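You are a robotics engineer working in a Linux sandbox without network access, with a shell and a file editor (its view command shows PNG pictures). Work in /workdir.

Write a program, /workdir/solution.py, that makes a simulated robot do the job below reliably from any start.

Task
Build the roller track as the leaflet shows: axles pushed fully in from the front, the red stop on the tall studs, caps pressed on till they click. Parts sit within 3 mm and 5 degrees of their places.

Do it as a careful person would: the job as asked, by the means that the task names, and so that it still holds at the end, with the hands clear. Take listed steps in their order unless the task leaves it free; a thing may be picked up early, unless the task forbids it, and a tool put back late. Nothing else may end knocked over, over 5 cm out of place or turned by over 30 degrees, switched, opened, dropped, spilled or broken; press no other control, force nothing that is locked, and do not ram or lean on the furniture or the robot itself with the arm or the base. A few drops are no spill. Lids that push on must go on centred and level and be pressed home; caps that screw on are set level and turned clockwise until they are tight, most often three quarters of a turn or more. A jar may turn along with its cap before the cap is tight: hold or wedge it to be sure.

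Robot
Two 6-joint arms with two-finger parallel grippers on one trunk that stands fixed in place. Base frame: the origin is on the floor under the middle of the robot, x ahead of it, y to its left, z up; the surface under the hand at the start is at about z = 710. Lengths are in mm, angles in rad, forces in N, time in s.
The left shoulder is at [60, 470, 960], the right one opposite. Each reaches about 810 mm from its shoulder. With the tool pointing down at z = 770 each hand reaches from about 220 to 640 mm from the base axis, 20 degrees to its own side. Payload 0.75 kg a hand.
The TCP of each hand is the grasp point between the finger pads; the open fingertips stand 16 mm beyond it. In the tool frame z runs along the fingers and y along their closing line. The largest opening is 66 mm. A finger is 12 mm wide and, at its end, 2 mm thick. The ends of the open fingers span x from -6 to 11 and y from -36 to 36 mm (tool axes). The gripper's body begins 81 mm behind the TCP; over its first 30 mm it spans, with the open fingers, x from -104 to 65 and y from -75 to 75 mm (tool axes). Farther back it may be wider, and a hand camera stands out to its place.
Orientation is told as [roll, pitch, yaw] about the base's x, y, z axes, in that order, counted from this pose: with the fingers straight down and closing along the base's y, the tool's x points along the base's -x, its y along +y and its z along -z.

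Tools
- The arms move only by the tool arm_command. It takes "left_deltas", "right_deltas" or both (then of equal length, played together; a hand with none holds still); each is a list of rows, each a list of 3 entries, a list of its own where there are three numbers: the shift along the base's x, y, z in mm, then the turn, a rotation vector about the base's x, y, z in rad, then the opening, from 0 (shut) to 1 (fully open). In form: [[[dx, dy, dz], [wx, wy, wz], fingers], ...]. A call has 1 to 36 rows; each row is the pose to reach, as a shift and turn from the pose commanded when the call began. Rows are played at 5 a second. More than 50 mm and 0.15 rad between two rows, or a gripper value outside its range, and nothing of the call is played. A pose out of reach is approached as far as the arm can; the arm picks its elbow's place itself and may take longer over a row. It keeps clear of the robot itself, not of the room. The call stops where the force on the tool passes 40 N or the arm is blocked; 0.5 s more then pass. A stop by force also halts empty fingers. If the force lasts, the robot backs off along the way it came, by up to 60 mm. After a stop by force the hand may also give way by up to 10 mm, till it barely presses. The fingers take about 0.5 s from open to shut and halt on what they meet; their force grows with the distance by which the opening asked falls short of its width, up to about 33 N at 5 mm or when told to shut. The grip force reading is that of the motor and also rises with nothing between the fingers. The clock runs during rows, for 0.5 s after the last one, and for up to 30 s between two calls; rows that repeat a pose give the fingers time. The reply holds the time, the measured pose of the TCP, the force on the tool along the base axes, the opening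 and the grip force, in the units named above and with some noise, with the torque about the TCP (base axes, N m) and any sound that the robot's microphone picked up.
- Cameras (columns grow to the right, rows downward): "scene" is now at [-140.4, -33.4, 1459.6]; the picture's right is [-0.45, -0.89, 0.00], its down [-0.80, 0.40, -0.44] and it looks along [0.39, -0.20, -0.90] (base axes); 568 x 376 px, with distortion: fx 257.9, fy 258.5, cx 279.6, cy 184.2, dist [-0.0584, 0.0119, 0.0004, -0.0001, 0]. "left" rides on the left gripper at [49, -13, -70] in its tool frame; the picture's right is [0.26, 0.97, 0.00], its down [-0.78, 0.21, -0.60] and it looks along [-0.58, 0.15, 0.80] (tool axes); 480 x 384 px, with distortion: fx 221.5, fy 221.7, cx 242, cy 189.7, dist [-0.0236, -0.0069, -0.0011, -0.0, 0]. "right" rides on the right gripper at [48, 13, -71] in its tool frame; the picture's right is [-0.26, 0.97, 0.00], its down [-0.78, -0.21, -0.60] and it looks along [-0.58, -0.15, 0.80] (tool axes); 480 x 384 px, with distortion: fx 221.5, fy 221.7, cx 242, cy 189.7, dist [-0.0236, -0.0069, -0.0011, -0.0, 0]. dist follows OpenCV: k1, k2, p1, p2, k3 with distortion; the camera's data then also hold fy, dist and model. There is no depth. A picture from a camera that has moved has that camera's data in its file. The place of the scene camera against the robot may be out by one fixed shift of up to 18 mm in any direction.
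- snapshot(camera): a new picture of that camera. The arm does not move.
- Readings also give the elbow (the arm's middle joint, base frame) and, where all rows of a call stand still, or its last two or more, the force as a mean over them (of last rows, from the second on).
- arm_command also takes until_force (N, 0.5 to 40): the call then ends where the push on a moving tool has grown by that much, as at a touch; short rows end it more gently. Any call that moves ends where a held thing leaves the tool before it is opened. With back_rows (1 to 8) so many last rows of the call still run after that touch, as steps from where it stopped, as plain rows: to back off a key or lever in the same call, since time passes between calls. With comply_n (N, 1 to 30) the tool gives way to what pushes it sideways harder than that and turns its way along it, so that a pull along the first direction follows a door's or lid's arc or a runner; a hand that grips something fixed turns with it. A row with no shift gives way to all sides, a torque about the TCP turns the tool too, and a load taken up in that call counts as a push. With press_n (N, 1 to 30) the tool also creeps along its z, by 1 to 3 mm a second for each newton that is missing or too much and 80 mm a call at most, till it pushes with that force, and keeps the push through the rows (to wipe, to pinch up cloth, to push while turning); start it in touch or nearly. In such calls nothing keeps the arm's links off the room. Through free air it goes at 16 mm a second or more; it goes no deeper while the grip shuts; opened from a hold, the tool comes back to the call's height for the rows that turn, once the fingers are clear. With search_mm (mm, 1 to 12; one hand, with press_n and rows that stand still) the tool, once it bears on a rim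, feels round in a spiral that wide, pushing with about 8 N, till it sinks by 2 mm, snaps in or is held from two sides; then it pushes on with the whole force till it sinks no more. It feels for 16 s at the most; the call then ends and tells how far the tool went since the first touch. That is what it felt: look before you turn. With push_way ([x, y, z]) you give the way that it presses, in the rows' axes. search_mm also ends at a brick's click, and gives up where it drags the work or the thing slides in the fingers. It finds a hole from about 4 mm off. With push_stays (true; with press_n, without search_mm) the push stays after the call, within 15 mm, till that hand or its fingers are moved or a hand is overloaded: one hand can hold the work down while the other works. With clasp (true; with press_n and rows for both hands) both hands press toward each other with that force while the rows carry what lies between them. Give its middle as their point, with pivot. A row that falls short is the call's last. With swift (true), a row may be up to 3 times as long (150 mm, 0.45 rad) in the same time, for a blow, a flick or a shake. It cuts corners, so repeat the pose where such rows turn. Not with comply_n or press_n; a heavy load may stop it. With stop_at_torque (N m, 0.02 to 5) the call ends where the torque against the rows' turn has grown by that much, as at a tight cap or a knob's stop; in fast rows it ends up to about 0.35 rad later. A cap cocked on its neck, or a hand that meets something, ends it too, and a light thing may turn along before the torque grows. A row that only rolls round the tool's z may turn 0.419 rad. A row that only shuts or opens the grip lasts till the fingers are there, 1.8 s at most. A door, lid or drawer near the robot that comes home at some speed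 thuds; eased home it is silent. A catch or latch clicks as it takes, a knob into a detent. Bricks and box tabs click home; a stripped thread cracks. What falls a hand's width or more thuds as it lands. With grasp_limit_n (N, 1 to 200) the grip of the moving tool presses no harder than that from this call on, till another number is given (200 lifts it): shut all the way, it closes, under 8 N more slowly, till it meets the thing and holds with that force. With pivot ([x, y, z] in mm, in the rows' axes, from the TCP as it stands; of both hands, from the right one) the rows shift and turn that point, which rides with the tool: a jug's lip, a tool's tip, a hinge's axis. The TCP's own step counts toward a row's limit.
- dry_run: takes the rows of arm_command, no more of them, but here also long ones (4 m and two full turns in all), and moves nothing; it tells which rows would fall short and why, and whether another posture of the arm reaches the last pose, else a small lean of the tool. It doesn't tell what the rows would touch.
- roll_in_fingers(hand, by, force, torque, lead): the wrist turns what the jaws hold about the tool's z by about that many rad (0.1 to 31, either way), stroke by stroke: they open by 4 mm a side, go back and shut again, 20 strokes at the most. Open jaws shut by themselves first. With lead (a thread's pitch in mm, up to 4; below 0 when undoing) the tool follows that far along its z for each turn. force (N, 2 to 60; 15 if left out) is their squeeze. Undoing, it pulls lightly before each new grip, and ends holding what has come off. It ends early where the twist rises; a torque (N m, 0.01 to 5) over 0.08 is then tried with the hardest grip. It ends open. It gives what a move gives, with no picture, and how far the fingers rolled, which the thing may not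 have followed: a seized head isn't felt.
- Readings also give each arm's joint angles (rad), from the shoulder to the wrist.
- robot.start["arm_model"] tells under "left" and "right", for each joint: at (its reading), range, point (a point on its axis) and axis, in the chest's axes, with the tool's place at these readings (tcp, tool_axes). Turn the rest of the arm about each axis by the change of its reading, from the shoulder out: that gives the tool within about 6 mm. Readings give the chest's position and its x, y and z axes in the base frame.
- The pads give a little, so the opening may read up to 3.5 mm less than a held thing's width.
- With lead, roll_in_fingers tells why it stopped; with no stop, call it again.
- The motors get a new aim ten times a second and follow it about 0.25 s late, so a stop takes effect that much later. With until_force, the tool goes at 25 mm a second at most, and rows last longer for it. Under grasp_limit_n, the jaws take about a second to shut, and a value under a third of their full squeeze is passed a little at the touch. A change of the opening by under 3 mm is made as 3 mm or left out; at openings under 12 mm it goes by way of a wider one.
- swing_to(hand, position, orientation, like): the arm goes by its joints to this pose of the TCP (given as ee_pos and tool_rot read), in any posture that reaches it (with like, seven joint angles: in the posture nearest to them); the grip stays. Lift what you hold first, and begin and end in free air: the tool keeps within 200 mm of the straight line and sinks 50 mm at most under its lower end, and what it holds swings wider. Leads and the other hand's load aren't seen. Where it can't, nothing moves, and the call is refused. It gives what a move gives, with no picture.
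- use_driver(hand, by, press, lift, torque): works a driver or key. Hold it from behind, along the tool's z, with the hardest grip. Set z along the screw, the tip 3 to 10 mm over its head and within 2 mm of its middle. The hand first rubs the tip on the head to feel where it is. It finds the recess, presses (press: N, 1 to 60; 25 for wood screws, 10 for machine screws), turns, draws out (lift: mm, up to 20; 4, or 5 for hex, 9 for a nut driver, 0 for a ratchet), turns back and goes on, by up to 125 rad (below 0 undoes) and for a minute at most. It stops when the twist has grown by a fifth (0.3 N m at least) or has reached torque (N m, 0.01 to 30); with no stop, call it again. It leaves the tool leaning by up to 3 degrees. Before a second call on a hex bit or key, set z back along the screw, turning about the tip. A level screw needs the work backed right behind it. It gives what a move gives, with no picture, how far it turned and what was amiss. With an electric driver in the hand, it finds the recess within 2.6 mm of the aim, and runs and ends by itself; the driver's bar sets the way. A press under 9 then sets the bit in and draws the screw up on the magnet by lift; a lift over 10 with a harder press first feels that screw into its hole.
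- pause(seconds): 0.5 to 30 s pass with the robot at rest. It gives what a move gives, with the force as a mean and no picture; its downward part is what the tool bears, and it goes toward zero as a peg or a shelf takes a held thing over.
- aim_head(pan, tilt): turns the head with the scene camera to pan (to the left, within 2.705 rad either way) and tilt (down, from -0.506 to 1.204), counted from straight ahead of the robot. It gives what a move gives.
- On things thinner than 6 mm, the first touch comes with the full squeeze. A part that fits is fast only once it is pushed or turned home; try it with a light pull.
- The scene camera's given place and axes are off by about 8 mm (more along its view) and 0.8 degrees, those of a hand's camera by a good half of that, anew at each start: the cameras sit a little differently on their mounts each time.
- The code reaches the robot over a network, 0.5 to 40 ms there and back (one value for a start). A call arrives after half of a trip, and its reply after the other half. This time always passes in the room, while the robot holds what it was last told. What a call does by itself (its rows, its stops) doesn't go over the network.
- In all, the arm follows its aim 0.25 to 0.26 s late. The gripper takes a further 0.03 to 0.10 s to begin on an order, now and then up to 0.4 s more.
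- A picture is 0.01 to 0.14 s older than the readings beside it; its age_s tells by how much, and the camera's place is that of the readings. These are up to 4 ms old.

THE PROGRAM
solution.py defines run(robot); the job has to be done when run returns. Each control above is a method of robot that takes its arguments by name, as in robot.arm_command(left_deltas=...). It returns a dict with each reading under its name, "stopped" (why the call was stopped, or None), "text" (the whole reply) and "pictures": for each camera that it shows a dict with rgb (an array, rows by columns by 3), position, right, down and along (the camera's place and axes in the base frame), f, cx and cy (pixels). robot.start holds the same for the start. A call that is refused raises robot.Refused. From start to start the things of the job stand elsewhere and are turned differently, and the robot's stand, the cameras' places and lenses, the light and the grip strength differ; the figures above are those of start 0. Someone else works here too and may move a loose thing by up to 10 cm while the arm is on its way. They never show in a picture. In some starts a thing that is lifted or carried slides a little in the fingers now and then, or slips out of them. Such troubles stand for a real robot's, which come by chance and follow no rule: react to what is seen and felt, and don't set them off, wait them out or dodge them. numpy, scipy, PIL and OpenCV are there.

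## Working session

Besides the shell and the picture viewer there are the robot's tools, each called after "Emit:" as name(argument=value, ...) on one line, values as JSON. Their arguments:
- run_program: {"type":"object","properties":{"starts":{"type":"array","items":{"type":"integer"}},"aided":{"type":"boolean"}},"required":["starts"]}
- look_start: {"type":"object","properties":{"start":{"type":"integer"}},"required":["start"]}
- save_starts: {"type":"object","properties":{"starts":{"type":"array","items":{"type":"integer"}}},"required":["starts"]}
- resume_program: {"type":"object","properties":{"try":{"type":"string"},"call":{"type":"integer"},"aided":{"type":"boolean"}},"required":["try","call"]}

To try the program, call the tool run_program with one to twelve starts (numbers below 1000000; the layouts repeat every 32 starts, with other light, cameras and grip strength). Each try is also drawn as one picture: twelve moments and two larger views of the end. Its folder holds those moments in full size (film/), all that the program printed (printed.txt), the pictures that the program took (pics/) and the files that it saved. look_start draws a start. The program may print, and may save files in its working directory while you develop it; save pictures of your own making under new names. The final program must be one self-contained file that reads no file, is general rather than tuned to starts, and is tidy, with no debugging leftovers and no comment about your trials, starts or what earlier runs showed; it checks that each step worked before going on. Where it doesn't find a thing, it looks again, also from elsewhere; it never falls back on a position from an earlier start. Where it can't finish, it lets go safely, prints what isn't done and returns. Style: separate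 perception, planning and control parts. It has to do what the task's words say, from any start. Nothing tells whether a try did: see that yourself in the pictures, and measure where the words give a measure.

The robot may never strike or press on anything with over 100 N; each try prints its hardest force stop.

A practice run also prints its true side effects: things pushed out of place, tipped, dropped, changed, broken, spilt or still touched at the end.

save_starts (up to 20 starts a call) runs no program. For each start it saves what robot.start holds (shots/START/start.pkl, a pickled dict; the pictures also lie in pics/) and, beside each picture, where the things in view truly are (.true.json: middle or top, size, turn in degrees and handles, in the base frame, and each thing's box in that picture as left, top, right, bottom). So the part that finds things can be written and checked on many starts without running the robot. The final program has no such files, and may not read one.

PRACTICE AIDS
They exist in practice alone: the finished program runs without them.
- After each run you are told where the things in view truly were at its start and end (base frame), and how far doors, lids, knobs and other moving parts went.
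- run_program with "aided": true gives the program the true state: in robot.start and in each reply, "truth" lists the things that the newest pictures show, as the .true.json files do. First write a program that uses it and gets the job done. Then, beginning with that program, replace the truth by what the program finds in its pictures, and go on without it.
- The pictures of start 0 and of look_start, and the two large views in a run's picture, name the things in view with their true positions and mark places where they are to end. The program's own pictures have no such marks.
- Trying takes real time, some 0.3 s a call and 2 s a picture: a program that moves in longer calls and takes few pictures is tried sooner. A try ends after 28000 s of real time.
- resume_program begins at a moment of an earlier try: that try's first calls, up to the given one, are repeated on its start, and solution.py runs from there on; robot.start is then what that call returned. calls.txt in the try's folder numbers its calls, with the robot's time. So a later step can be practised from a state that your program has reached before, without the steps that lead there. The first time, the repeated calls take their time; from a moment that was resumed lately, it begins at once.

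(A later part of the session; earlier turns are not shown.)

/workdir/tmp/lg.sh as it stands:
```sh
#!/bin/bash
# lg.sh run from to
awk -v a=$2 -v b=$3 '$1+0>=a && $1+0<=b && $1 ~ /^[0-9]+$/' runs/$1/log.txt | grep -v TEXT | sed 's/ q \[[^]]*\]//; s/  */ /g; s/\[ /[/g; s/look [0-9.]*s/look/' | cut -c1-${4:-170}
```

Emit:
run_program(starts=[323,329,339,330,325,332,327,320,321,322,334,337])

```text
start 323: the program ran to its end; ended at 1518 s after 1104 calls; force stops 0; side effects: none; picture: runs/044_start323/film.png
truly, at the start (base frame, mm): blue side rail middle [359.0, -205.0, 743.0], turned -90.0 degrees; blue side rail middle [407.0, -205.0, 743.0], turned -90.0 degrees; orange roller middle [389.0, 111.0, 737.0], turned -90.0 degrees; headed axle middle [404.0, -419.0, 734.0], turned -90.0 degrees; orange roller middle [389.0, 53.0, 737.0], turned -90.0 degrees; headed axle middle [404.0, -469.0, 734.0], turned -90.0 degrees; orange roller middle [389.0, -5.0, 737.0], turned -90.0 degrees; headed axle middle [404.0, -519.0, 734.0], turned -90.0 degrees; orange roller middle [501.0, 111.0, 737.0], turned -90.0 degrees; headed axle middle [556.0, -419.0, 734.0], turned -90.0 degrees; orange roller middle [501.0, 53.0, 737.0], turned -90.0 degrees; headed axle middle [556.0, -469.0, 734.0], turned -90.0 degrees; orange roller middle [501.0, -5.0, 737.0], turned -90.0 degrees; headed axle middle [556.0, -519.0, 734.0], turned -90.0 degrees; red end stop middle [622.0, -205.0, 733.0], turned -90.0 degrees; yellow stud cap middle [599.0, 115.0, 730.0], turned -90.0 degrees
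truly, at the end (base frame, mm): blue side rail middle [568.0, -205.0, 755.0], turned -90.0 degrees; blue side rail middle [472.0, -206.0, 755.0], turned -90.0 degrees; orange roller middle [519.0, -227.0, 763.0], turned -90.0 degrees; headed axle middle [387.0, -82.0, 730.0], turned -179.0 degrees; orange roller middle [521.0, -267.0, 763.0], turned -90.0 degrees; headed axle middle [405.0, -470.0, 734.0], turned -90.0 degrees; orange roller middle [520.0, -309.0, 763.0], turned -90.0 degrees; headed axle middle [387.0, -205.0, 728.0], turned -89.0 degrees; orange roller middle [519.0, -183.0, 763.0], turned -90.0 degrees; headed axle middle [557.0, -419.0, 734.0], turned -90.0 degrees; orange roller middle [521.0, -143.0, 763.0], turned -90.0 degrees; headed axle middle [386.0, -324.0, 728.0], turned 1.0 degrees; orange roller middle [521.0, -99.0, 763.0], turned -90.0 degrees; headed axle middle [557.0, -519.0, 734.0], turned -90.0 degrees; red end stop middle [622.0, -205.0, 733.0], turned -90.0 degrees; yellow stud cap middle [599.0, 115.0, 730.0], turned -90.0 degrees
FAILED 10 the axle would not go in

start 329: the program ran to its end; ended at 527 s after 411 calls; force stops 0; side effects: none; picture: runs/044_start329/film.png
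truly, at the start (base frame, mm): blue side rail middle [358.0, -155.0, 743.0], turned -90.0 degrees; blue side rail middle [406.0, -155.0, 743.0], turned -90.0 degrees; orange roller middle [389.0, 161.0, 737.0], turned -90.0 degrees; headed axle middle [404.0, -370.0, 734.0], turned -90.0 degrees; orange roller middle [389.0, 103.0, 737.0], turned -90.0 degrees; headed axle middle [404.0, -420.0, 734.0], turned -90.0 degrees; orange roller middle [389.0, 45.0, 737.0], turned -90.0 degrees; headed axle middle [404.0, -470.0, 734.0], turned -90.0 degrees; orange roller middle [501.0, 161.0, 737.0], turned -90.0 degrees; headed axle middle [556.0, -370.0, 734.0], turned -90.0 degrees; orange roller middle [501.0, 103.0, 737.0], turned -90.0 degrees; headed axle middle [556.0, -420.0, 734.0], turned -90.0 degrees; orange roller middle [501.0, 45.0, 737.0], turned -90.0 degrees; headed axle middle [556.0, -470.0, 734.0], turned -90.0 degrees; red end stop middle [621.0, -155.0, 733.0], turned -90.0 degrees; yellow stud cap middle [599.0, 165.0, 730.0], turned -90.0 degrees
truly, at the end (base frame, mm): blue side rail middle [362.0, -212.0, 751.0], turned -91.0 degrees; blue side rail middle [573.0, -129.0, 755.0], turned -90.0 degrees; orange roller middle [389.0, 165.0, 737.0], turned -90.0 degrees; headed axle middle [401.0, -366.0, 734.0], turned -91.0 degrees; orange roller middle [389.0, 107.0, 737.0], turned -90.0 degrees; headed axle middle [404.0, -416.0, 734.0], turned -90.0 degrees; orange roller middle [389.0, 49.0, 737.0], turned -90.0 degrees; headed axle middle [404.0, -465.0, 734.0], turned -90.0 degrees; orange roller middle [501.0, 165.0, 737.0], turned -90.0 degrees; headed axle middle [556.0, -366.0, 734.0], turned -90.0 degrees; orange roller middle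 [501.0, 107.0, 737.0], turned -90.0 degrees; headed axle middle [556.0, -416.0, 734.0], turned -90.0 degrees; orange roller middle [501.0, 49.0, 737.0], turned -90.0 degrees; headed axle middle [556.0, -466.0, 734.0], turned -90.0 degrees; red end stop middle [622.0, -152.0, 733.0], turned -90.0 degrees; yellow stud cap middle [599.0, 168.0, 730.0], turned -90.0 degrees
FAILED 3 the rail would not go down

start 339: the program ran to its end; ended at 786 s after 527 calls; force stops 0; side effects: none; picture: runs/044_start339/film.png
truly, at the start (base frame, mm): blue side rail middle [359.0, -105.0, 743.0], turned -90.0 degrees; blue side rail middle [317.0, -22.0, 743.0], turned 91.0 degrees; orange roller middle [389.0, 211.0, 737.0], turned -90.0 degrees; headed axle middle [404.0, -319.0, 734.0], turned -90.0 degrees; orange roller middle [389.0, 153.0, 737.0], turned -90.0 degrees; headed axle middle [404.0, -369.0, 734.0], turned -90.0 degrees; orange roller middle [389.0, 95.0, 737.0], turned -90.0 degrees; headed axle middle [404.0, -419.0, 734.0], turned -90.0 degrees; orange roller middle [501.0, 211.0, 737.0], turned -90.0 degrees; headed axle middle [556.0, -319.0, 734.0], turned -90.0 degrees; orange roller middle [501.0, 153.0, 737.0], turned -90.0 degrees; headed axle middle [556.0, -369.0, 734.0], turned -90.0 degrees; orange roller middle [501.0, 95.0, 737.0], turned -90.0 degrees; headed axle middle [556.0, -419.0, 734.0], turned -90.0 degrees; red end stop middle [622.0, -105.0, 733.0], turned -90.0 degrees; yellow stud cap middle [581.0, 230.0, 730.0], turned 175.0 degrees
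truly, at the end (base frame, mm): blue side rail middle [470.0, -106.0, 755.0], turned -90.0 degrees; blue side rail middle [567.0, -105.0, 755.0], turned -90.0 degrees; orange roller middle [478.0, 67.0, 742.0], turned -91.0 degrees; headed axle middle [404.0, -319.0, 734.0], turned -90.0 degrees; orange roller middle [518.0, -83.0, 762.0], turned -90.0 degrees; headed axle middle [404.0, -369.0, 734.0], turned -90.0 degrees; orange roller middle [519.0, -209.0, 762.0], turned -90.0 degrees; headed axle middle [404.0, -419.0, 734.0], turned -90.0 degrees; orange roller middle [517.0, -169.0, 763.0], turned -90.0 degrees; headed axle middle [556.0, -319.0, 734.0], turned -90.0 degrees; orange roller middle [518.0, -127.0, 762.0], turned -90.0 degrees; headed axle middle [556.0, -369.0, 734.0], turned -90.0 degrees; orange roller middle [501.0, 96.0, 738.0], turned -91.0 degrees; headed axle middle [556.0, -419.0, 734.0], turned -90.0 degrees; red end stop middle [621.0, -105.0, 733.0], turned -90.0 degrees; yellow stud cap middle [581.0, 230.0, 730.0], turned 175.0 degrees
FAILED 8 no roller can be brought to its place

start 330: the program ran to its end; ended at 2034 s after 1494 calls; force stops 0; side effects: none; picture: runs/044_start330/film.png
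truly, at the start (base frame, mm): blue side rail middle [308.0, -55.0, 743.0], turned -90.0 degrees; blue side rail middle [356.0, -55.0, 743.0], turned -90.0 degrees; orange roller middle [339.0, 261.0, 737.0], turned -90.0 degrees; headed axle middle [354.0, -270.0, 734.0], turned -90.0 degrees; orange roller middle [339.0, 203.0, 737.0], turned -90.0 degrees; headed axle middle [354.0, -320.0, 734.0], turned -90.0 degrees; orange roller middle [339.0, 145.0, 737.0], turned -90.0 degrees; headed axle middle [354.0, -370.0, 734.0], turned -90.0 degrees; orange roller middle [451.0, 261.0, 737.0], turned -90.0 degrees; headed axle middle [506.0, -270.0, 734.0], turned -90.0 degrees; orange roller middle [451.0, 203.0, 737.0], turned -90.0 degrees; headed axle middle [506.0, -320.0, 734.0], turned -90.0 degrees; orange roller middle [451.0, 145.0, 737.0], turned -90.0 degrees; headed axle middle [506.0, -370.0, 734.0], turned -90.0 degrees; red end stop middle [571.0, -55.0, 733.0], turned -90.0 degrees; yellow stud cap middle [549.0, 265.0, 730.0], turned -90.0 degrees
truly, at the end (base frame, mm): blue side rail middle [517.0, -55.0, 755.0], turned 90.0 degrees; blue side rail middle [421.0, -55.0, 755.0], turned -90.0 degrees; orange roller middle [470.0, 8.0, 763.0], turned -91.0 degrees; headed axle middle [464.0, 8.0, 764.0], turned -90.0 degrees; orange roller middle [470.0, -34.0, 763.0], turned -90.0 degrees; headed axle middle [464.0, -34.0, 764.0], turned -91.0 degrees; orange roller middle [470.0, -118.0, 763.0], turned -91.0 degrees; headed axle middle [465.0, 50.0, 764.0], turned -90.0 degrees; orange roller middle [470.0, -76.0, 763.0], turned -90.0 degrees; headed axle middle [464.0, -76.0, 764.0], turned -91.0 degrees; orange roller middle [470.0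, -160.0, 763.0], turned -90.0 degrees; headed axle middle [464.0, -118.0, 764.0], turned -91.0 degrees; orange roller middle [470.0, 50.0, 763.0], turned -90.0 degrees; headed axle middle [464.0, -160.0, 764.0], turned -90.0 degrees; red end stop middle [468.0, -198.0, 787.0], turned 180.0 degrees; yellow stud cap middle [516.0, -198.0, 807.0], turned -156.0 degrees

start 325: the program ran to its end; ended at 1563 s after 1155 calls; force stops 0; side effects: none; picture: runs/044_start325/film.png
truly, at the start (base frame, mm): blue side rail middle [309.0, -105.0, 743.0], turned -90.0 degrees; blue side rail middle [357.0, -105.0, 743.0], turned -90.0 degrees; orange roller middle [339.0, 211.0, 737.0], turned -90.0 degrees; headed axle middle [354.0, -319.0, 734.0], turned -90.0 degrees; orange roller middle [339.0, 153.0, 737.0], turned -90.0 degrees; headed axle middle [354.0, -369.0, 734.0], turned -90.0 degrees; orange roller middle [339.0, 95.0, 737.0], turned -90.0 degrees; headed axle middle [354.0, -419.0, 734.0], turned -90.0 degrees; orange roller middle [451.0, 211.0, 737.0], turned -90.0 degrees; headed axle middle [506.0, -319.0, 734.0], turned -90.0 degrees; orange roller middle [451.0, 153.0, 737.0], turned -90.0 degrees; headed axle middle [506.0, -369.0, 734.0], turned -90.0 degrees; orange roller middle [451.0, 95.0, 737.0], turned -90.0 degrees; headed axle middle [506.0, -419.0, 734.0], turned -90.0 degrees; red end stop middle [562.0, -120.0, 733.0], turned 92.0 degrees; yellow stud cap middle [540.0, 203.0, 730.0], turned -17.0 degrees
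truly, at the end (base frame, mm): blue side rail middle [421.0, -104.0, 755.0], turned -90.0 degrees; blue side rail middle [518.0, -105.0, 755.0], turned -90.0 degrees; orange roller middle [469.0, -127.0, 762.0], turned -90.0 degrees; headed axle middle [355.0, -319.0, 734.0], turned -90.0 degrees; orange roller middle [470.0, -83.0, 762.0], turned -90.0 degrees; headed axle middle [355.0, -369.0, 734.0], turned -90.0 degrees; orange roller middle [468.0, -209.0, 762.0], turned -90.0 degrees; headed axle middle [355.0, -419.0, 734.0], turned -90.0 degrees; orange roller middle [469.0, -169.0, 763.0], turned 90.0 degrees; headed axle middle [507.0, -319.0, 734.0], turned -90.0 degrees; orange roller middle [469.0, -41.0, 763.0], turned -90.0 degrees; headed axle middle [507.0, -369.0, 734.0], turned -90.0 degrees; orange roller middle [470.0, -1.0, 763.0], turned -90.0 degrees; headed axle middle [335.0, -47.0, 728.0], turned 178.0 degrees; red end stop middle [563.0, -120.0, 733.0], turned 92.0 degrees; yellow stud cap middle [541.0, 203.0, 730.0], turned -17.0 degrees
FAILED 10 the axle would not go all the way in

start 332: the program ran to its end; ended at 1484 s after 1082 calls; force stops 0; side effects: none; picture: runs/044_start332/film.png
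truly, at the start (base frame, mm): blue side rail middle [308.0, -155.0, 743.0], turned -90.0 degrees; blue side rail middle [356.0, -155.0, 743.0], turned -90.0 degrees; orange roller middle [339.0, 161.0, 737.0], turned -90.0 degrees; headed axle middle [354.0, -370.0, 734.0], turned -90.0 degrees; orange roller middle [339.0, 103.0, 737.0], turned -90.0 degrees; headed axle middle [354.0, -420.0, 734.0], turned -90.0 degrees; orange roller middle [339.0, 45.0, 737.0], turned -90.0 degrees; headed axle middle [354.0, -470.0, 734.0], turned -90.0 degrees; orange roller middle [451.0, 161.0, 737.0], turned -90.0 degrees; headed axle middle [506.0, -370.0, 734.0], turned -90.0 degrees; orange roller middle [451.0, 103.0, 737.0], turned -90.0 degrees; headed axle middle [506.0, -420.0, 734.0], turned -90.0 degrees; orange roller middle [451.0, 45.0, 737.0], turned -90.0 degrees; headed axle middle [506.0, -470.0, 734.0], turned -90.0 degrees; red end stop middle [571.0, -155.0, 733.0], turned -90.0 degrees; yellow stud cap middle [549.0, 165.0, 730.0], turned -90.0 degrees
truly, at the end (base frame, mm): blue side rail middle [517.0, -155.0, 755.0], turned -90.0 degrees; blue side rail middle [422.0, -156.0, 755.0], turned -90.0 degrees; orange roller middle [469.0, -91.0, 762.0], turned -90.0 degrees; headed axle middle [355.0, -370.0, 734.0], turned -90.0 degrees; orange roller middle [470.0, -218.0, 763.0], turned -90.0 degrees; headed axle middle [337.0, -32.0, 728.0], turned -88.0 degrees; orange roller middle [470.0, -261.0, 762.0], turned -89.0 degrees; headed axle middle [355.0, -470.0, 734.0], turned -90.0 degrees; orange roller middle [469.0, -175.0, 763.0], turned -90.0 degrees; headed axle middle [507.0, -370.0, 734.0], turned -90.0 degrees; orange roller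 middle [470.0, -133.0, 763.0], turned -90.0 degrees; headed axle middle [334.0, -275.0, 728.0], turned -89.0 degrees; orange roller middle [469.0, -51.0, 763.0], turned -90.0 degrees; headed axle middle [335.0, -157.0, 728.0], turned 1.0 degrees; red end stop middle [572.0, -155.0, 733.0], turned -90.0 degrees; yellow stud cap middle [549.0, 165.0, 730.0], turned -90.0 degrees
FAILED 10 the axle would not go in

start 327: the program ran to its end; ended at 223 s after 167 calls; force stops 0; side effects: none; picture: runs/044_start327/film.png
truly, at the start (base frame, mm): blue side rail middle [308.0, -205.0, 743.0], turned -90.0 degrees; blue side rail middle [356.0, -205.0, 743.0], turned -90.0 degrees; orange roller middle [339.0, 111.0, 737.0], turned -90.0 degrees; headed axle middle [354.0, -420.0, 734.0], turned -90.0 degrees; orange roller middle [339.0, 53.0, 737.0], turned -90.0 degrees; headed axle middle [354.0, -470.0, 734.0], turned -90.0 degrees; orange roller middle [338.0, -5.0, 737.0], turned -90.0 degrees; headed axle middle [354.0, -520.0, 734.0], turned -90.0 degrees; orange roller middle [451.0, 111.0, 737.0], turned -90.0 degrees; headed axle middle [506.0, -420.0, 734.0], turned -90.0 degrees; orange roller middle [451.0, 53.0, 737.0], turned -90.0 degrees; headed axle middle [506.0, -470.0, 734.0], turned -90.0 degrees; orange roller middle [450.0, -5.0, 737.0], turned -90.0 degrees; headed axle middle [506.0, -520.0, 734.0], turned -90.0 degrees; red end stop middle [571.0, -205.0, 733.0], turned -90.0 degrees; yellow stud cap middle [533.0, 131.0, 730.0], turned 26.0 degrees
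truly, at the end (base frame, mm): blue side rail middle [516.0, -205.0, 755.0], turned -90.0 degrees; blue side rail middle [356.0, -205.0, 743.0], turned -90.0 degrees; orange roller middle [338.0, 111.0, 737.0], turned -90.0 degrees; headed axle middle [354.0, -420.0, 734.0], turned -90.0 degrees; orange roller middle [338.0, 53.0, 737.0], turned -90.0 degrees; headed axle middle [354.0, -470.0, 734.0], turned -90.0 degrees; orange roller middle [338.0, -5.0, 737.0], turned -90.0 degrees; headed axle middle [354.0, -520.0, 734.0], turned -90.0 degrees; orange roller middle [450.0, 111.0, 737.0], turned -90.0 degrees; headed axle middle [506.0, -420.0, 734.0], turned -90.0 degrees; orange roller middle [450.0, 53.0, 737.0], turned -90.0 degrees; headed axle middle [506.0, -470.0, 734.0], turned -90.0 degrees; orange roller middle [450.0, -5.0, 737.0], turned -90.0 degrees; headed axle middle [506.0, -520.0, 734.0], turned -90.0 degrees; red end stop middle [571.0, -205.0, 733.0], turned -90.0 degrees; yellow stud cap middle [533.0, 131.0, 730.0], turned 26.0 degrees
FAILED 2 the rail is held fast

start 320: the program ran to its end; ended at 1372 s after 1006 calls; force stops 0; side effects: none; picture: runs/044_start320/film.png
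truly, at the start (base frame, mm): blue side rail middle [308.0, -255.0, 743.0], turned -90.0 degrees; blue side rail middle [356.0, -255.0, 743.0], turned -90.0 degrees; orange roller middle [339.0, 61.0, 737.0], turned -90.0 degrees; headed axle middle [354.0, -470.0, 734.0], turned -90.0 degrees; orange roller middle [339.0, 3.0, 737.0], turned -90.0 degrees; headed axle middle [354.0, -520.0, 734.0], turned -90.0 degrees; orange roller middle [338.0, -55.0, 737.0], turned -90.0 degrees; headed axle middle [354.0, -570.0, 734.0], turned -90.0 degrees; orange roller middle [451.0, 61.0, 737.0], turned -90.0 degrees; headed axle middle [506.0, -470.0, 734.0], turned -90.0 degrees; orange roller middle [451.0, 3.0, 737.0], turned -90.0 degrees; headed axle middle [506.0, -520.0, 734.0], turned -90.0 degrees; orange roller middle [450.0, -55.0, 737.0], turned -90.0 degrees; headed axle middle [506.0, -570.0, 734.0], turned -90.0 degrees; red end stop middle [571.0, -255.0, 733.0], turned -90.0 degrees; yellow stud cap middle [549.0, 65.0, 730.0], turned -90.0 degrees
truly, at the end (base frame, mm): blue side rail middle [422.0, -256.0, 755.0], turned -90.0 degrees; blue side rail middle [518.0, -255.0, 755.0], turned -90.0 degrees; orange roller middle [471.0, -276.0, 763.0], turned -90.0 degrees; headed axle middle [337.0, -375.0, 728.0], turned -89.0 degrees; orange roller middle [470.0, -359.0, 763.0], turned -90.0 degrees; headed axle middle [355.0, -520.0, 734.0], turned -90.0 degrees; orange roller middle [471.0, -319.0, 763.0], turned -90.0 degrees; headed axle middle [355.0, -570.0, 734.0], turned -90.0 degrees; orange roller middle [469.0, -149.0, 762.0], turned -90.0 degrees; headed axle middle [336.0, -133.0, 728.0], turned -89.0 degrees; orange roller middle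 [470.0, -192.0, 762.0], turned -90.0 degrees; headed axle middle [335.0, -255.0, 728.0], turned 1.0 degrees; orange roller middle [471.0, -235.0, 762.0], turned -90.0 degrees; headed axle middle [507.0, -570.0, 734.0], turned -90.0 degrees; red end stop middle [572.0, -255.0, 733.0], turned -90.0 degrees; yellow stud cap middle [549.0, 65.0, 730.0], turned -90.0 degrees
FAILED 10 the axle would not go in

start 321: the program ran to its end; ended at 1621 s after 1219 calls; force stops 0; side effects: none; picture: runs/044_start321/film.png
truly, at the start (base frame, mm): blue side rail middle [258.0, -105.0, 743.0], turned -90.0 degrees; blue side rail middle [306.0, -105.0, 743.0], turned -90.0 degrees; orange roller middle [289.0, 211.0, 737.0], turned -90.0 degrees; headed axle middle [304.0, -320.0, 734.0], turned -90.0 degrees; orange roller middle [289.0, 153.0, 737.0], turned -90.0 degrees; headed axle middle [304.0, -370.0, 734.0], turned -90.0 degrees; orange roller middle [289.0, 95.0, 737.0], turned -90.0 degrees; headed axle middle [304.0, -420.0, 734.0], turned -90.0 degrees; orange roller middle [401.0, 211.0, 737.0], turned -90.0 degrees; headed axle middle [456.0, -320.0, 734.0], turned -90.0 degrees; orange roller middle [401.0, 153.0, 737.0], turned -90.0 degrees; headed axle middle [456.0, -370.0, 734.0], turned -90.0 degrees; orange roller middle [401.0, 95.0, 737.0], turned -90.0 degrees; headed axle middle [456.0, -420.0, 734.0], turned -90.0 degrees; red end stop middle [521.0, -105.0, 733.0], turned -90.0 degrees; yellow stud cap middle [499.0, 215.0, 730.0], turned -90.0 degrees
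truly, at the end (base frame, mm): blue side rail middle [372.0, -104.0, 755.0], turned -90.0 degrees; blue side rail middle [468.0, -104.0, 755.0], turned -90.0 degrees; orange roller middle [419.0, -167.0, 762.0], turned -90.0 degrees; headed axle middle [305.0, -319.0, 734.0], turned -90.0 degrees; orange roller middle [421.0, -41.0, 762.0], turned 90.0 degrees; headed axle middle [305.0, -369.0, 734.0], turned -90.0 degrees; orange roller middle [420.0, -210.0, 762.0], turned -90.0 degrees; headed axle middle [305.0, -419.0, 734.0], turned -90.0 degrees; orange roller middle [419.0, -125.0, 762.0], turned -90.0 degrees; headed axle middle [450.0, -280.0, 728.0], turned -95.0 degrees; orange roller middle [420.0, -83.0, 763.0], turned -90.0 degrees; headed axle middle [283.0, -225.0, 728.0], turned 179.0 degrees; orange roller middle [420.0, 0.0, 762.0], turned -90.0 degrees; headed axle middle [349.0, -202.0, 768.0], turned -162.0 degrees; red end stop middle [522.0, -105.0, 733.0], turned -90.0 degrees; yellow stud cap middle [499.0, 215.0, 730.0], turned -90.0 degrees
FAILED 10 the axle would not go all the way in

start 322: the program ran to its end; ended at 2109 s after 1569 calls; force stops 0; side effects: none; picture: runs/044_start322/film.png
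truly, at the start (base frame, mm): blue side rail middle [258.0, -255.0, 743.0], turned -90.0 degrees; blue side rail middle [306.0, -255.0, 743.0], turned -90.0 degrees; orange roller middle [289.0, 61.0, 737.0], turned -90.0 degrees; headed axle middle [304.0, -470.0, 734.0], turned -90.0 degrees; orange roller middle [289.0, 3.0, 737.0], turned -90.0 degrees; headed axle middle [304.0, -520.0, 734.0], turned -90.0 degrees; orange roller middle [288.0, -55.0, 737.0], turned -90.0 degrees; headed axle middle [304.0, -570.0, 734.0], turned -90.0 degrees; orange roller middle [401.0, 61.0, 737.0], turned -90.0 degrees; headed axle middle [456.0, -470.0, 734.0], turned -90.0 degrees; orange roller middle [401.0, 3.0, 737.0], turned -90.0 degrees; headed axle middle [456.0, -520.0, 734.0], turned -90.0 degrees; orange roller middle [400.0, -55.0, 737.0], turned -90.0 degrees; headed axle middle [456.0, -570.0, 734.0], turned -90.0 degrees; red end stop middle [521.0, -255.0, 733.0], turned -90.0 degrees; yellow stud cap middle [492.0, 81.0, 730.0], turned 31.0 degrees
truly, at the end (base frame, mm): blue side rail middle [372.0, -255.0, 755.0], turned -90.0 degrees; blue side rail middle [468.0, -254.0, 755.0], turned -90.0 degrees; orange roller middle [421.0, -234.0, 763.0], turned -90.0 degrees; headed axle middle [415.0, -234.0, 764.0], turned -90.0 degrees; orange roller middle [421.0, -318.0, 763.0], turned -90.0 degrees; headed axle middle [415.0, -191.0, 764.0], turned -90.0 degrees; orange roller middle [421.0, -360.0, 763.0], turned -90.0 degrees; headed axle middle [415.0, -276.0, 764.0], turned -90.0 degrees; orange roller middle [421.0, -149.0, 763.0], turned -90.0 degrees; headed axle middle [415.0, -149.0, 764.0], turned -90.0 degrees; orange roller middle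 [421.0, -191.0, 763.0], turned -90.0 degrees; headed axle middle [415.0, -360.0, 764.0], turned -90.0 degrees; orange roller middle [421.0, -276.0, 763.0], turned -90.0 degrees; headed axle middle [415.0, -318.0, 764.0], turned -90.0 degrees; red end stop middle [420.0, -398.0, 787.0], turned 0.0 degrees; yellow stud cap middle [493.0, 81.0, 730.0], turned 31.0 degrees
FAILED 18 the cap would not go in

start 334: the program ran to its end; ended at 1455 s after 1068 calls; force stops 0; side effects: none; picture: runs/044_start334/film.png
truly, at the start (base frame, mm): blue side rail middle [258.0, -205.0, 743.0], turned -90.0 degrees; blue side rail middle [318.0, -229.0, 743.0], turned 94.0 degrees; orange roller middle [289.0, 111.0, 737.0], turned -90.0 degrees; headed axle middle [304.0, -420.0, 734.0], turned -90.0 degrees; orange roller middle [289.0, 53.0, 737.0], turned -90.0 degrees; headed axle middle [304.0, -470.0, 734.0], turned -90.0 degrees; orange roller middle [288.0, -5.0, 737.0], turned -90.0 degrees; headed axle middle [304.0, -520.0, 734.0], turned -90.0 degrees; orange roller middle [401.0, 111.0, 737.0], turned -90.0 degrees; headed axle middle [456.0, -420.0, 734.0], turned -90.0 degrees; orange roller middle [401.0, 53.0, 737.0], turned -90.0 degrees; headed axle middle [456.0, -470.0, 734.0], turned -90.0 degrees; orange roller middle [400.0, -5.0, 737.0], turned -90.0 degrees; headed axle middle [456.0, -520.0, 734.0], turned -90.0 degrees; red end stop middle [521.0, -205.0, 733.0], turned -90.0 degrees; yellow stud cap middle [499.0, 115.0, 730.0], turned -90.0 degrees
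truly, at the end (base frame, mm): blue side rail middle [469.0, -206.0, 755.0], turned -90.0 degrees; blue side rail middle [373.0, -206.0, 755.0], turned -90.0 degrees; orange roller middle [422.0, -142.0, 763.0], turned -90.0 degrees; headed axle middle [306.0, -420.0, 734.0], turned -90.0 degrees; orange roller middle [422.0, -268.0, 763.0], turned -90.0 degrees; headed axle middle [306.0, -470.0, 734.0], turned -90.0 degrees; orange roller middle [423.0, -309.0, 762.0], turned -90.0 degrees; headed axle middle [306.0, -520.0, 734.0], turned -90.0 degrees; orange roller middle [421.0, -99.0, 762.0], turned -90.0 degrees; headed axle middle [461.0, -420.0, 734.0], turned -90.0 degrees; orange roller middle [421.0, -184.0, 762.0], turned -89.0 degrees; headed axle middle [284.0, -326.0, 728.0], turned 179.0 degrees; orange roller middle [421.0, -225.0, 763.0], turned 90.0 degrees; headed axle middle [285.0, -146.0, 728.0], turned 0.0 degrees; red end stop middle [523.0, -205.0, 733.0], turned -90.0 degrees; yellow stud cap middle [500.0, 115.0, 730.0], turned -90.0 degrees
FAILED 10 the axle would not go in

start 337: the program ran to its end; ended at 1701 s after 1169 calls; force stops 0; side effects: none; picture: runs/044_start337/film.png
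truly, at the start (base frame, mm): blue side rail middle [258.0, -155.0, 743.0], turned -90.0 degrees; blue side rail middle [306.0, -155.0, 743.0], turned -90.0 degrees; orange roller middle [289.0, 161.0, 737.0], turned -90.0 degrees; headed axle middle [304.0, -370.0, 734.0], turned -90.0 degrees; orange roller middle [289.0, 103.0, 737.0], turned -90.0 degrees; headed axle middle [304.0, -420.0, 734.0], turned -90.0 degrees; orange roller middle [289.0, 45.0, 737.0], turned -90.0 degrees; headed axle middle [304.0, -470.0, 734.0], turned -90.0 degrees; orange roller middle [401.0, 161.0, 737.0], turned -90.0 degrees; headed axle middle [456.0, -370.0, 734.0], turned -90.0 degrees; orange roller middle [401.0, 103.0, 737.0], turned -90.0 degrees; headed axle middle [456.0, -420.0, 734.0], turned -90.0 degrees; orange roller middle [401.0, 45.0, 737.0], turned -90.0 degrees; headed axle middle [456.0, -470.0, 734.0], turned -90.0 degrees; red end stop middle [521.0, -155.0, 733.0], turned -90.0 degrees; yellow stud cap middle [483.0, 154.0, 730.0], turned 116.0 degrees
truly, at the end (base frame, mm): blue side rail middle [372.0, -156.0, 755.0], turned -90.0 degrees; blue side rail middle [469.0, -155.0, 755.0], turned 90.0 degrees; orange roller middle [420.0, -91.0, 763.0], turned 90.0 degrees; headed axle middle [305.0, -369.0, 734.0], turned -90.0 degrees; orange roller middle [421.0, -217.0, 762.0], turned -90.0 degrees; headed axle middle [287.0, -154.0, 728.0], turned -169.0 degrees; orange roller middle [419.0, -261.0, 762.0], turned -90.0 degrees; headed axle middle [305.0, -469.0, 734.0], turned -90.0 degrees; orange roller middle [420.0, -175.0, 762.0], turned -90.0 degrees; headed axle middle [457.0, -369.0, 734.0], turned -90.0 degrees; orange roller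 middle [421.0, -133.0, 762.0], turned -90.0 degrees; headed axle middle [277.0, -274.0, 728.0], turned -90.0 degrees; orange roller middle [419.0, -49.0, 762.0], turned -90.0 degrees; headed axle middle [457.0, -469.0, 734.0], turned -90.0 degrees; red end stop middle [523.0, -155.0, 733.0], turned -90.0 degrees; packing carton front flap middle [570.0, 315.0, 870.0], turned to 6.0 degrees (shut -90.0, open 60.0)
truly, parts that move: packing carton front flap turns from -90 (shut) to 60 (open) degrees: 6 at the start, 6 to 6 on the way, 6 at the end
FAILED 10 the axle would not go all the way in
```

```bash
cd /workdir; for s in 320 332 334 327 329 339 322; do echo "== $s"; grep -h "DROPPED\|TROUBLE\|STOPPED\|FAILED" runs/044_start$s/log.txt | cut -c1-100 | head -16; done
```

```text
== 320
  93  126.8 DROPPED rail 4 9 [-90.4   9.  100.8]
  95  128.6 TROUBLE 0 the rail slipped out of the fingers
 329  436.8 DROPPED roller 12 12 [ 1.3 20.2 84.1]
 331  438.6 TROUBLE 0 the roller slipped out of the fingers
 508  655.3 TROUBLE 0 the axle would not go in
 568  738.3 TROUBLE 1 the axle would not go in
 625  819.8 TROUBLE 2 the axle would not go in
 723  954.9 TROUBLE 3 the axle would not go in
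 780 1038.6 TROUBLE 4 the axle would not go in
 843 1123.0 TROUBLE 5 the axle would not go in
 875 1177.8 DROPPED axle 13 25 [-97.1 -94.2 133.5]
 877 1179.4 TROUBLE 6 the axle slipped out of the fingers
 990 1351.6 TROUBLE 7 the axle would not go in
 990 1351.6 FAILED 10 the axle would not go in
== 332
  93  122.7 DROPPED rail 7 9 [-49.8  -2.  147.3]
  95  124.6 TROUBLE 0 the rail slipped out of the fingers
 151  211.1 TROUBLE 1 the rail needs another grip
 440  586.3 DROPPED roller 12 12 [-1.6 20.  84.5]
 442  588.1 TROUBLE 0 the roller slipped out of the fingers
 639  845.9 TROUBLE 0 the axle would not go in
 696  930.3 TROUBLE 1 the axle would not go in
 752 1010.8 TROUBLE 2 the axle would not go in
 836 1133.3 TROUBLE 3 the axle would not go in
 896 1217.0 TROUBLE 4 the axle would not go in
 956 1301.0 TROUBLE 5 the axle would not go in
 984 1330.9 DROPPED axle 1 23 [-117.9 -267.7   49.9]
 986 1333.2 TROUBLE 6 the axle slipped out of the fingers
1063 1445.7 TROUBLE 7 the axle would not go in
1063 1445.7 FAILED 10 the axle would not go in
== 334
  34   65.2 DROPPED rail 6 14 [-64.4 -16.3 123.7]
  36   67.3 TROUBLE 0 the rail slipped out of the fingers
 140  221.5 TROUBLE 0 the rail needs another grip
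 326  452.8 DROPPED roller 9 14 [  4.3  36.2 111.4]
 328  455.0 TROUBLE 0 the roller slipped out of the fingers
 563  745.0 TROUBLE 0 the axle would not go in
 619  821.4 TROUBLE 1 the axle would not go in
 693  902.5 TROUBLE 2 the axle would not go in
 789 1052.0 TROUBLE 3 the axle would not go in
 848 1132.4 TROUBLE 4 the axle would not go in
 908 1216.3 TROUBLE 5 the axle would not go in
 992 1332.4 TROUBLE 6 the axle would not go in
1049 1413.3 TROUBLE 7 the axle would not go in
1049 1413.3 FAILED 10 the axle would not go in
== 327
  34   64.4 DROPPED rail 14 15 [ 45.3  -1.8 134.5]
  36   66.2 TROUBLE 0 the rail slipped out of the fingers
  61  116.1 TROUBLE 1 the rail is held fast
  78  130.8 TROUBLE 2 the rail is held fast
  96  153.3 TROUBLE 3 the rail is held fast
 113  167.4 TROUBLE 4 the rail is held fast
 130  181.7 TROUBLE 5 the rail is held fast
 148  203.6 TROUBLE 6 the rail is held fast
 165  216.9 TROUBLE 7 the rail is held fast
 165  216.9 FAILED 2 the rail is held fast
== 329
  82  115.9 DROPPED rail 9 9 [-48.2  -0.4 119.8]
  84  117.7 TROUBLE 0 the rail slipped out of the fingers
 133  208.7 TROUBLE 1 the rail is no longer where it was
 212  296.5 TROUBLE 2 the rail would not go in
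 231  318.6 TROUBLE 3 the rail would not go down
 284  393.3 TROUBLE 4 the rail would not go in
 332  442.4 TROUBLE 5 the rail would not go in
 348  462.1 TROUBLE 6 the rail would not go down
 361  480.0 TROUBLE 7 the rail would not go down
 361  480.0 FAILED 3 the rail would not go down
 372  484.9 TROUBLE 0 the rail would not go down
 387  497.5 TROUBLE 1 the rail would not go down
 401  504.9 TROUBLE 2 the rail would not go down
== 339
  35   65.5 DROPPED rail 12 17 [ 12.6  26.6 139.5]
  37   68.2 TROUBLE 0 the rail slipped out of the fingers
 433  612.9 DROPPED roller 9 15 [-37.9 163.7  89.7]
 435  615.2 TROUBLE 0 the roller slipped out of the fingers
 525  745.0 TROUBLE 0 no roller can be brought to its place
 525  745.0 TROUBLE 1 no roller can be brought to its place
 525  745.0 TROUBLE 2 no roller can be brought to its place
 525  745.0 TROUBLE 3 no roller can be brought to its place
 525  745.0 TROUBLE 4 no roller can be brought to its place
 525  745.0 TROUBLE 5 no roller can be brought to its place
 525  745.0 TROUBLE 6 no roller can be brought to its place
 525  745.0 TROUBLE 7 no roller can be brought to its place
 525  745.0 FAILED 8 no roller can be brought to its place
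== 322
  91  135.0 DROPPED rail 3 9 [-119.2    5.5   79.1]
  93  136.9 TROUBLE 0 the rail slipped out of the fingers
 100  151.6 TROUBLE 1 no rail can be brought to its place
 187  289.4 DROPPED roller 10 18 [-41.   64.7  93.9]
 189  291.3 TROUBLE 0 the roller slipped out of the fingers
 595  821.9 DROPPED axle 11 28 [ -61.4 -192.1  109.8]
 597  824.2 TROUBLE 0 the axle slipped out of the fingers
 963 1343.1 DROPPED stop 10 23 [ 76.2 -62.9 102.6]
 965 1345.3 TROUBLE 0 the stop slipped out of the fingers
1026 1474.4 TROUBLE 1 the stop needs another grip
1125 1590.4 DROPPED cap 10 18 [ 69.7  -3.4 103.4]
1127 1592.3 TROUBLE 0 the cap slipped out of the fingers
1196 1667.1 TROUBLE 1 the cap would not go in
1243 1715.4 TROUBLE 2 the cap would not go in
1321 1808.8 TROUBLE 3 the cap would not go in
1371 1869.9 TROUBLE 4 the cap would not go in
```

```bash
cd /workdir; diff -r src tmp/src_ctx11 -x __pycache__ | grep -v "^---" | cut -c1-140 | head -130; tail -3 dev/harness.py
```

```text
diff -r -x __pycache__ src/c_model.py tmp/src_ctx11/c_model.py
53c53
<             box((-104, -32), (-34, 34), (-155, -96), "other")]
>             box((-104, -32), (-34, 34), (-155, -100), "other")]
diff -r -x __pycache__ src/g_scene.py tmp/src_ctx11/g_scene.py
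3c3
< TABLE_HEIGHT, PAD_GIVE = 710, 0.7
> TABLE_HEIGHT = 710
16,19c16
<     """A part of the kit. Its parent is the hand that holds it; once it is firm, its pose in that hand is kept.
< 
<     A stray is one that has been lost and found again.
<     """
>     """A part of the kit. Its parent is the hand that holds it; once it is firm, its pose in that hand is kept."""
23c20
<         self.kind, self.origin, self.built, self.firm, self.stray = kind, local, False, False, False
>         self.kind, self.built, self.firm, self.origin = kind, False, False, local
29,33d25
<     def gauge(self, opening):
<         """Takes a held bar to be that one of the twins whose width suits the opening of the fingers."""
<         kinds = filter(None, (self.kind, self.kind.twin))
<         self.become(min(kinds, key=lambda kind: abs(kind.width - PAD_GIVE - opening)), self.local)
< 
233,234c225
<             part.stray = part.kind.name in self.last_seen
<             if part.stray and part.kind.twin:
>             if part.kind.twin and part.kind.name in self.last_seen:
diff -r -x __pycache__ src/h_space.py tmp/src_ctx11/h_space.py
11,15d10
< def fingers_skin(opening):
<     finger = FINGER_SKIN + opening / 2 * Y
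<     return np.vstack([finger, finger * (1, -1, 1)])
< 
< 
17c12,13
<     return np.vstack([BODY_SKIN, fingers_skin(opening)])
>     finger = FINGER_SKIN + opening / 2 * Y
>     return np.vstack([BODY_SKIN, finger, finger * (1, -1, 1)])
46,50d41
< # The tips of the kit's teeth and studs, which are thin enough to pass between the points of a skin.
< SPIKES = np.array([np.r_[solid.centre[:2], solid.high[2]] for solid in kit_solids() if solid.high[2] > 40])
< BODY = Obstacles([(solid, np.eye(4), 3) for solid in hand_solids() + [camera_solid()]])
< 
< 
91,93c82,83
<         tool = self.hand.place(q)
<         points = np.vstack([apply(tool, skin), forearm_skin(self.hand, q)])
<         return self.obstacles.clearance(points, BODY.clearance(apply(inv(tool), SPIKES), enough))
>         points = np.vstack([apply(self.hand.place(q), skin), forearm_skin(self.hand, q)])
>         return self.obstacles.clearance(points, enough)
diff -r -x __pycache__ src/i_plan.py tmp/src_ctx11/i_plan.py
173,181d172
< def reach_opening(space, tool, width):
<     """The widest opening with which the fingers can come up to a part of this width that they are to take at a pose."""
<     for opening in (WIDEST, (WIDEST + width + REACH_PLAY) / 2):
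<         skin = np.vstack([fingers_skin(opening) - back * Z for back in (28, 42, 55)])
<         if space.obstacles.clearance(apply(tool, skin), 4) >= 4:
<             return opening
<     return width + REACH_PLAY
< 
< 
232,242d222
<     return None
< 
< 
< def plan_next(scene, parts, seat):
<     """As plan_fetch. A part in the seat's way comes first, and then a stray, which may be in another seat's way."""
<     nearest = min(parts, key=lambda part: (seat.lag(part), norm((part.world - seat.pose)[:3, 3])))
<     in_the_way = seat.lag(nearest) < np.inf or norm((nearest.world - seat.pose)[:3, 3]) < 45
<     strays = [part for part in parts if part.stray]
<     for choice in [[nearest]] if in_the_way else [strays, parts] if 0 < len(strays) < len(parts) else [parts]:
<         if plan := plan_fetch(scene, choice, seat) or plan_rescue(scene, choice):
<             return plan
diff -r -x __pycache__ src/k_robot.py tmp/src_ctx11/k_robot.py
61,63c61,63
<     def open_hand(self, arm, opening=WIDEST):
<         if arm.opening != opening:
<             arm.grip(opening)
>     def open_hand(self, arm):
>         if arm.opening < WIDEST:
>             arm.grip(WIDEST)
167c167
<         self.open_hand(arm, width + REACH_PLAY)
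>         arm.grip(width + REACH_PLAY)
172,173d171
<             if norm(gap(arm.hand.local, part.world @ grip)[:3]) > back + 8:
<                 raise Trouble(f"the hand is kept from the {part.kind.name}")
185c183
<         self.open_hand(arm, reach_opening(Space(self.scene, arm.hand, (), [part]), tool, part.kind.width))
>         self.open_hand(arm)
197,198d194
<         if part.stray:
<             part.gauge(arm.hand.opening)
diff -r -x __pycache__ src/l_job.py tmp/src_ctx11/l_job.py
138c138
<         """Gets a part into a hand that can take it to the seat."""
>         """Gets a part into a hand that can take it to the seat; one that is in the seat's way comes first."""
146c146,152
<             if not parts or (plan := plan_next(self.scene, parts, seat)) is None:
>             if not parts:
>                 break
>             nearest = min(parts, key=lambda part: (seat.lag(part), norm((part.world - seat.pose)[:3, 3])))
>             lag = seat.lag(nearest)
>             in_the_way = lag < np.inf or norm((nearest.world - seat.pose)[:3, 3]) < 45
>             parts = [nearest] if in_the_way else parts
>             if (plan := plan_fetch(self.scene, parts, seat) or plan_rescue(self.scene, parts)) is None:
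149d154
<             lag = seat.lag(part)
166,168c171
<         """Puts a part into a seat, unless one is there; gives that part. After some setbacks it is gripped afresh."""
<         if self.carrier and self.scene.setbacks in (3, 6):
<             self.put_down(self.carrier)
>         """Puts a part into a seat, unless one is there; gives that part."""
    say('=== retire',w.persist(w.retire))
    return w
Part.stray=False
```

```bash
cd /workdir; grep "checkpoint" runs/044_start320/log.txt | awk '{printf "%s:%s ", $5,$1}'; echo; bash tmp/lg.sh 044_start320 444 508 135 | cut -c1-150 | grep -v " look "
```

```text
survey;:26 bring_forward;:27 rail;:79 rail;:197 roller;:240 roller;:277 roller;:315 roller;:339 roller;:376 roller;:440 
 444 572.4 target axle 96/0.75 [-0. -1. -0.2]
 446 574.6 move r 3 miss [-0.3 -1.6 -0.6 -0.3 0.2 -0. ] F [-3.5, 0.2, 1.9] w 27.9
 447 574.6 close 95/0.61 [-0.8 -1.8 5.3]
 448 575.5 move r 1 miss [1.2 0.2 0.2 0. -0.3 0.1] F [-2.7, 0.1, 1.9] w 27.9
 449 575.5 close 98/0.58 [0.9 -0.5 -0.3]
 451 577.8 move r 3 miss [-0.7 1. -0.7 0.2 0.2 0.1] F [3.5, -0.6, -3.8] w 14.3
 452 577.8 approach 0.6
 453 583.5 move r 23 miss [-0.6 -1.7 -1.6 -0.2 0.1 0.1] F [-2.9, -4.2, 2.0] w 14.3
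 455 593.9 move l 39 miss [1.1 0.7 -0.7 0.1 -0. 0.2] F [-2.8, 2.7, 2.1] w 66.0
 457 593.9 examined 37/0.62 [73.4 169.3 47.5] [-118.6 -1.8 11. ]
 458 600.5 move l 23 miss [1.7 0.1 -1. -0.1 -0.2 -0.2] F [-5.1, 7.7, -3.8] w 66.0
 460 600.5 examined 29/0.93 [0.2 217.9 311.5] [-118.6 -1.8 11.3]
 460 600.5 approach 0.6
 461 604.8 move r 15 miss [0.9 1.4 0.7 -0.1 0.1 0. ] F [-3.3, -1.8, 1.0] w 14.3
 462 610.0 move l 15 miss [-0.7 0.1 -3.2 0. 0.3 0.3] F [0.6, 0.1, 2.2] w 66.0
 465 611.2 move r 1 miss [0.2 0.4 -0.6 0.1 0.1 0.3] F [0.1, 0.7, -3.5] w 14.3
 467 611.2 keys [0.1 0.4 -0.9 0.1 0.2 -0.7]
 468 612.4 move r 1 miss [-0.7 -0.3 0.3 0.1 -0.1 0.2] F [-3.0, -2.1, 0.2] w 14.3
 470 612.4 keys [-0.5 0.2 0.5 -0.5 0.1 0.4]
 471 620.4 move r 36 miss [-3.1 -0.2 -0.7 -0.1 0.6 0.1] F [-8.9, -1.0, 2.1] w 14.3
 473 620.4 keys [-4.1 -0.2 -2.4 -4.1 -0.4 -1.8]
 473 620.4 BLOCKED axle 104 0 [8.9 1. -2.2]
 474 621.8 move r 2 miss [-0.7 -1. 0.2 -0. 0.1 -0.2] F [3.0, 2.9, -4.0] w 14.3
 476 621.8 keys [-0.5 -0.5 2.7 -0.5 -0.7 1.7]
 477 622.9 move r 1 miss [-0.5 -0.7 0.6 0.2 0.2 -0.1] F [-3.7, -2.7, 0.4] w 14.3
 479 622.9 keys [-0.2 0.4 1.1 -0.2 0.2 0.9]
 480 631.0 move r 36 miss [-4.1 0. -0.9 -0.4 0.9 -0. ] F [-10.4, -1.3, 2.3] w 14.3
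 482 631.0 keys [-4.6 -0.2 -1.6 -4.6 -0.3 -1.4]
 482 631.0 BLOCKED axle 104 1 [10.4 1.3 -2.4]
 483 632.3 move r 2 miss [0.5 0.4 0.1 0. 0.1 -0.1] F [3.3, 2.3, -3.7] w 14.3
 485 632.3 keys [0.3 -0.7 -0.1 0.3 -0.6 0.1]
 486 633.5 move r 1 miss [1.2 0.2 -0.2 0.1 -0.1 0.3] F [-2.0, -1.3, 1.8] w 14.3
 488 633.5 keys [1.5 1.3 0. 1.5 1. -0.1]
 489 641.7 move r 36 miss [-4. 0.3 -1.4 -0.3 0.7 0.4] F [-9.4, -1.6, 1.2] w 14.3
 491 641.7 keys [-4.6 1.3 -1.6 -4.6 0.7 -1.6]
 491 641.7 BLOCKED axle 104 2 [9.4 1.6 -1.3]
 492 643.0 move r 2 miss [-0.9 0.3 0.2 0. 0. 0.1] F [3.5, 3.2, -3.1] w 14.3
 494 643.0 keys [-0.9 0.6 0.5 -0.9 0.4 0.4]
 495 644.1 move r 1 miss [0. 0.4 -0.6 -0.1 0.1 -0.3] F [-2.8, -2.2, 1.0] w 14.3
 497 644.1 keys [-0.1 0.1 -1. -0.1 0.3 -0.8]
 498 652.4 move r 36 miss [-4.7 0.1 -1.7 -0.3 0.8 0.1] F [-9.7, -1.8, 1.9] w 14.3
 500 652.4 keys [-4.7 0.3 -3.1 -4.7 0.2 -2.5]
 500 652.4 BLOCKED axle 104 3 [9.7 1.8 -2. ]
 502 652.4 keys [-102.1 1.2 -1. -102.1 1.2 -0.4]
 503 654.3 move r 2 miss [0.3 -0.4 0.4 -0.2 -0. -0.2] F [3.8, 2.2, -3.8] w 14.3
 505 654.3 keys [-0.1 -0.7 0.9 -0.1 -0.7 0.6]
 506 655.3 move r 1 miss [1.2 0. -0.1 0.1 0.1 0.2] F [3.1, 2.7, -4.1] w 14.3
 508 655.3 keys [1.2 0.1 -0.1 1.2 -0.1 0.1]
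 508 655.3 TROUBLE 0 the axle would not go in
 508 655.3 approach 0.8
```

```bash
cd /workdir; cat tmp/two.py; python3 tmp/two.py 044s320:470 044s320:482; grep -h "placed rail" runs/044_*/log.txt | cut -c1-60 | head -30
```

```text
import sys;sys.path[:0]=['/workdir/dev']
from offline import *
ims=[]
for a in sys.argv[1:]:
    run,n=a.split(':');run=run.replace('s','_start');L=at(run,int(n))
    for k in range(len(L['sides'])):
        im=cv2.imread(files(run)[L['shot']+k]);im=(255*(im/255.)**0.6).astype(np.uint8);cv2.putText(im,a,(5,15),0,0.5,(255,255,255));ims.append(im)
viz.montage(ims,4 if len(ims)>6 else 2 if len(ims)<5 else 3,'/workdir/tmp/m.png')
  78  107.7 placed rail 179/0.91 [0.6 0.9]
 196  253.8 placed rail 379/0.74 [0.2 0.6]
 175  227.5 placed rail 346/0.77 [0.4 0.9]
 225  283.4 placed rail 386/0.91 [0.3 1. ]
  76  114.5 placed rail 311/0.95 [0.1 0.6]
 171  261.1 placed rail 315/0.89 [-0.1  0.8]
 104  153.0 placed rail 270/0.87 [-0.6  0.5]
 230  314.6 placed rail 451/0.78 [0.5 0.3]
 144  188.3 placed rail 260/0.87 [-0.1  0.6]
 194  243.5 placed rail 302/0.96 [0.3 0.4]
  67   96.4 placed rail 240/0.92 [0.4 0.7]
 172  264.3 placed rail 245/0.91 [0.2 4.5]
 229  321.2 placed rail 310/0.91 [2.6 0.8]
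  78  103.4 placed rail 249/0.90 [0.2 0.8]
 249  327.4 placed rail 308/0.84 [-0.3  0.9]
  88  150.7 placed rail 241/0.88 [0.1 0.9]
 236  328.3 placed rail 235/0.88 [0.  0.8]
 143  205.1 placed rail 211/0.85 [-0.2  1.1]
 193  260.7 placed rail 300/0.94 [0.3 0.6]
 164  266.1 placed rail 251/0.80 [-0.1  0.6]
 214  320.6 placed rail 352/0.95 [0.2 1. ]
```

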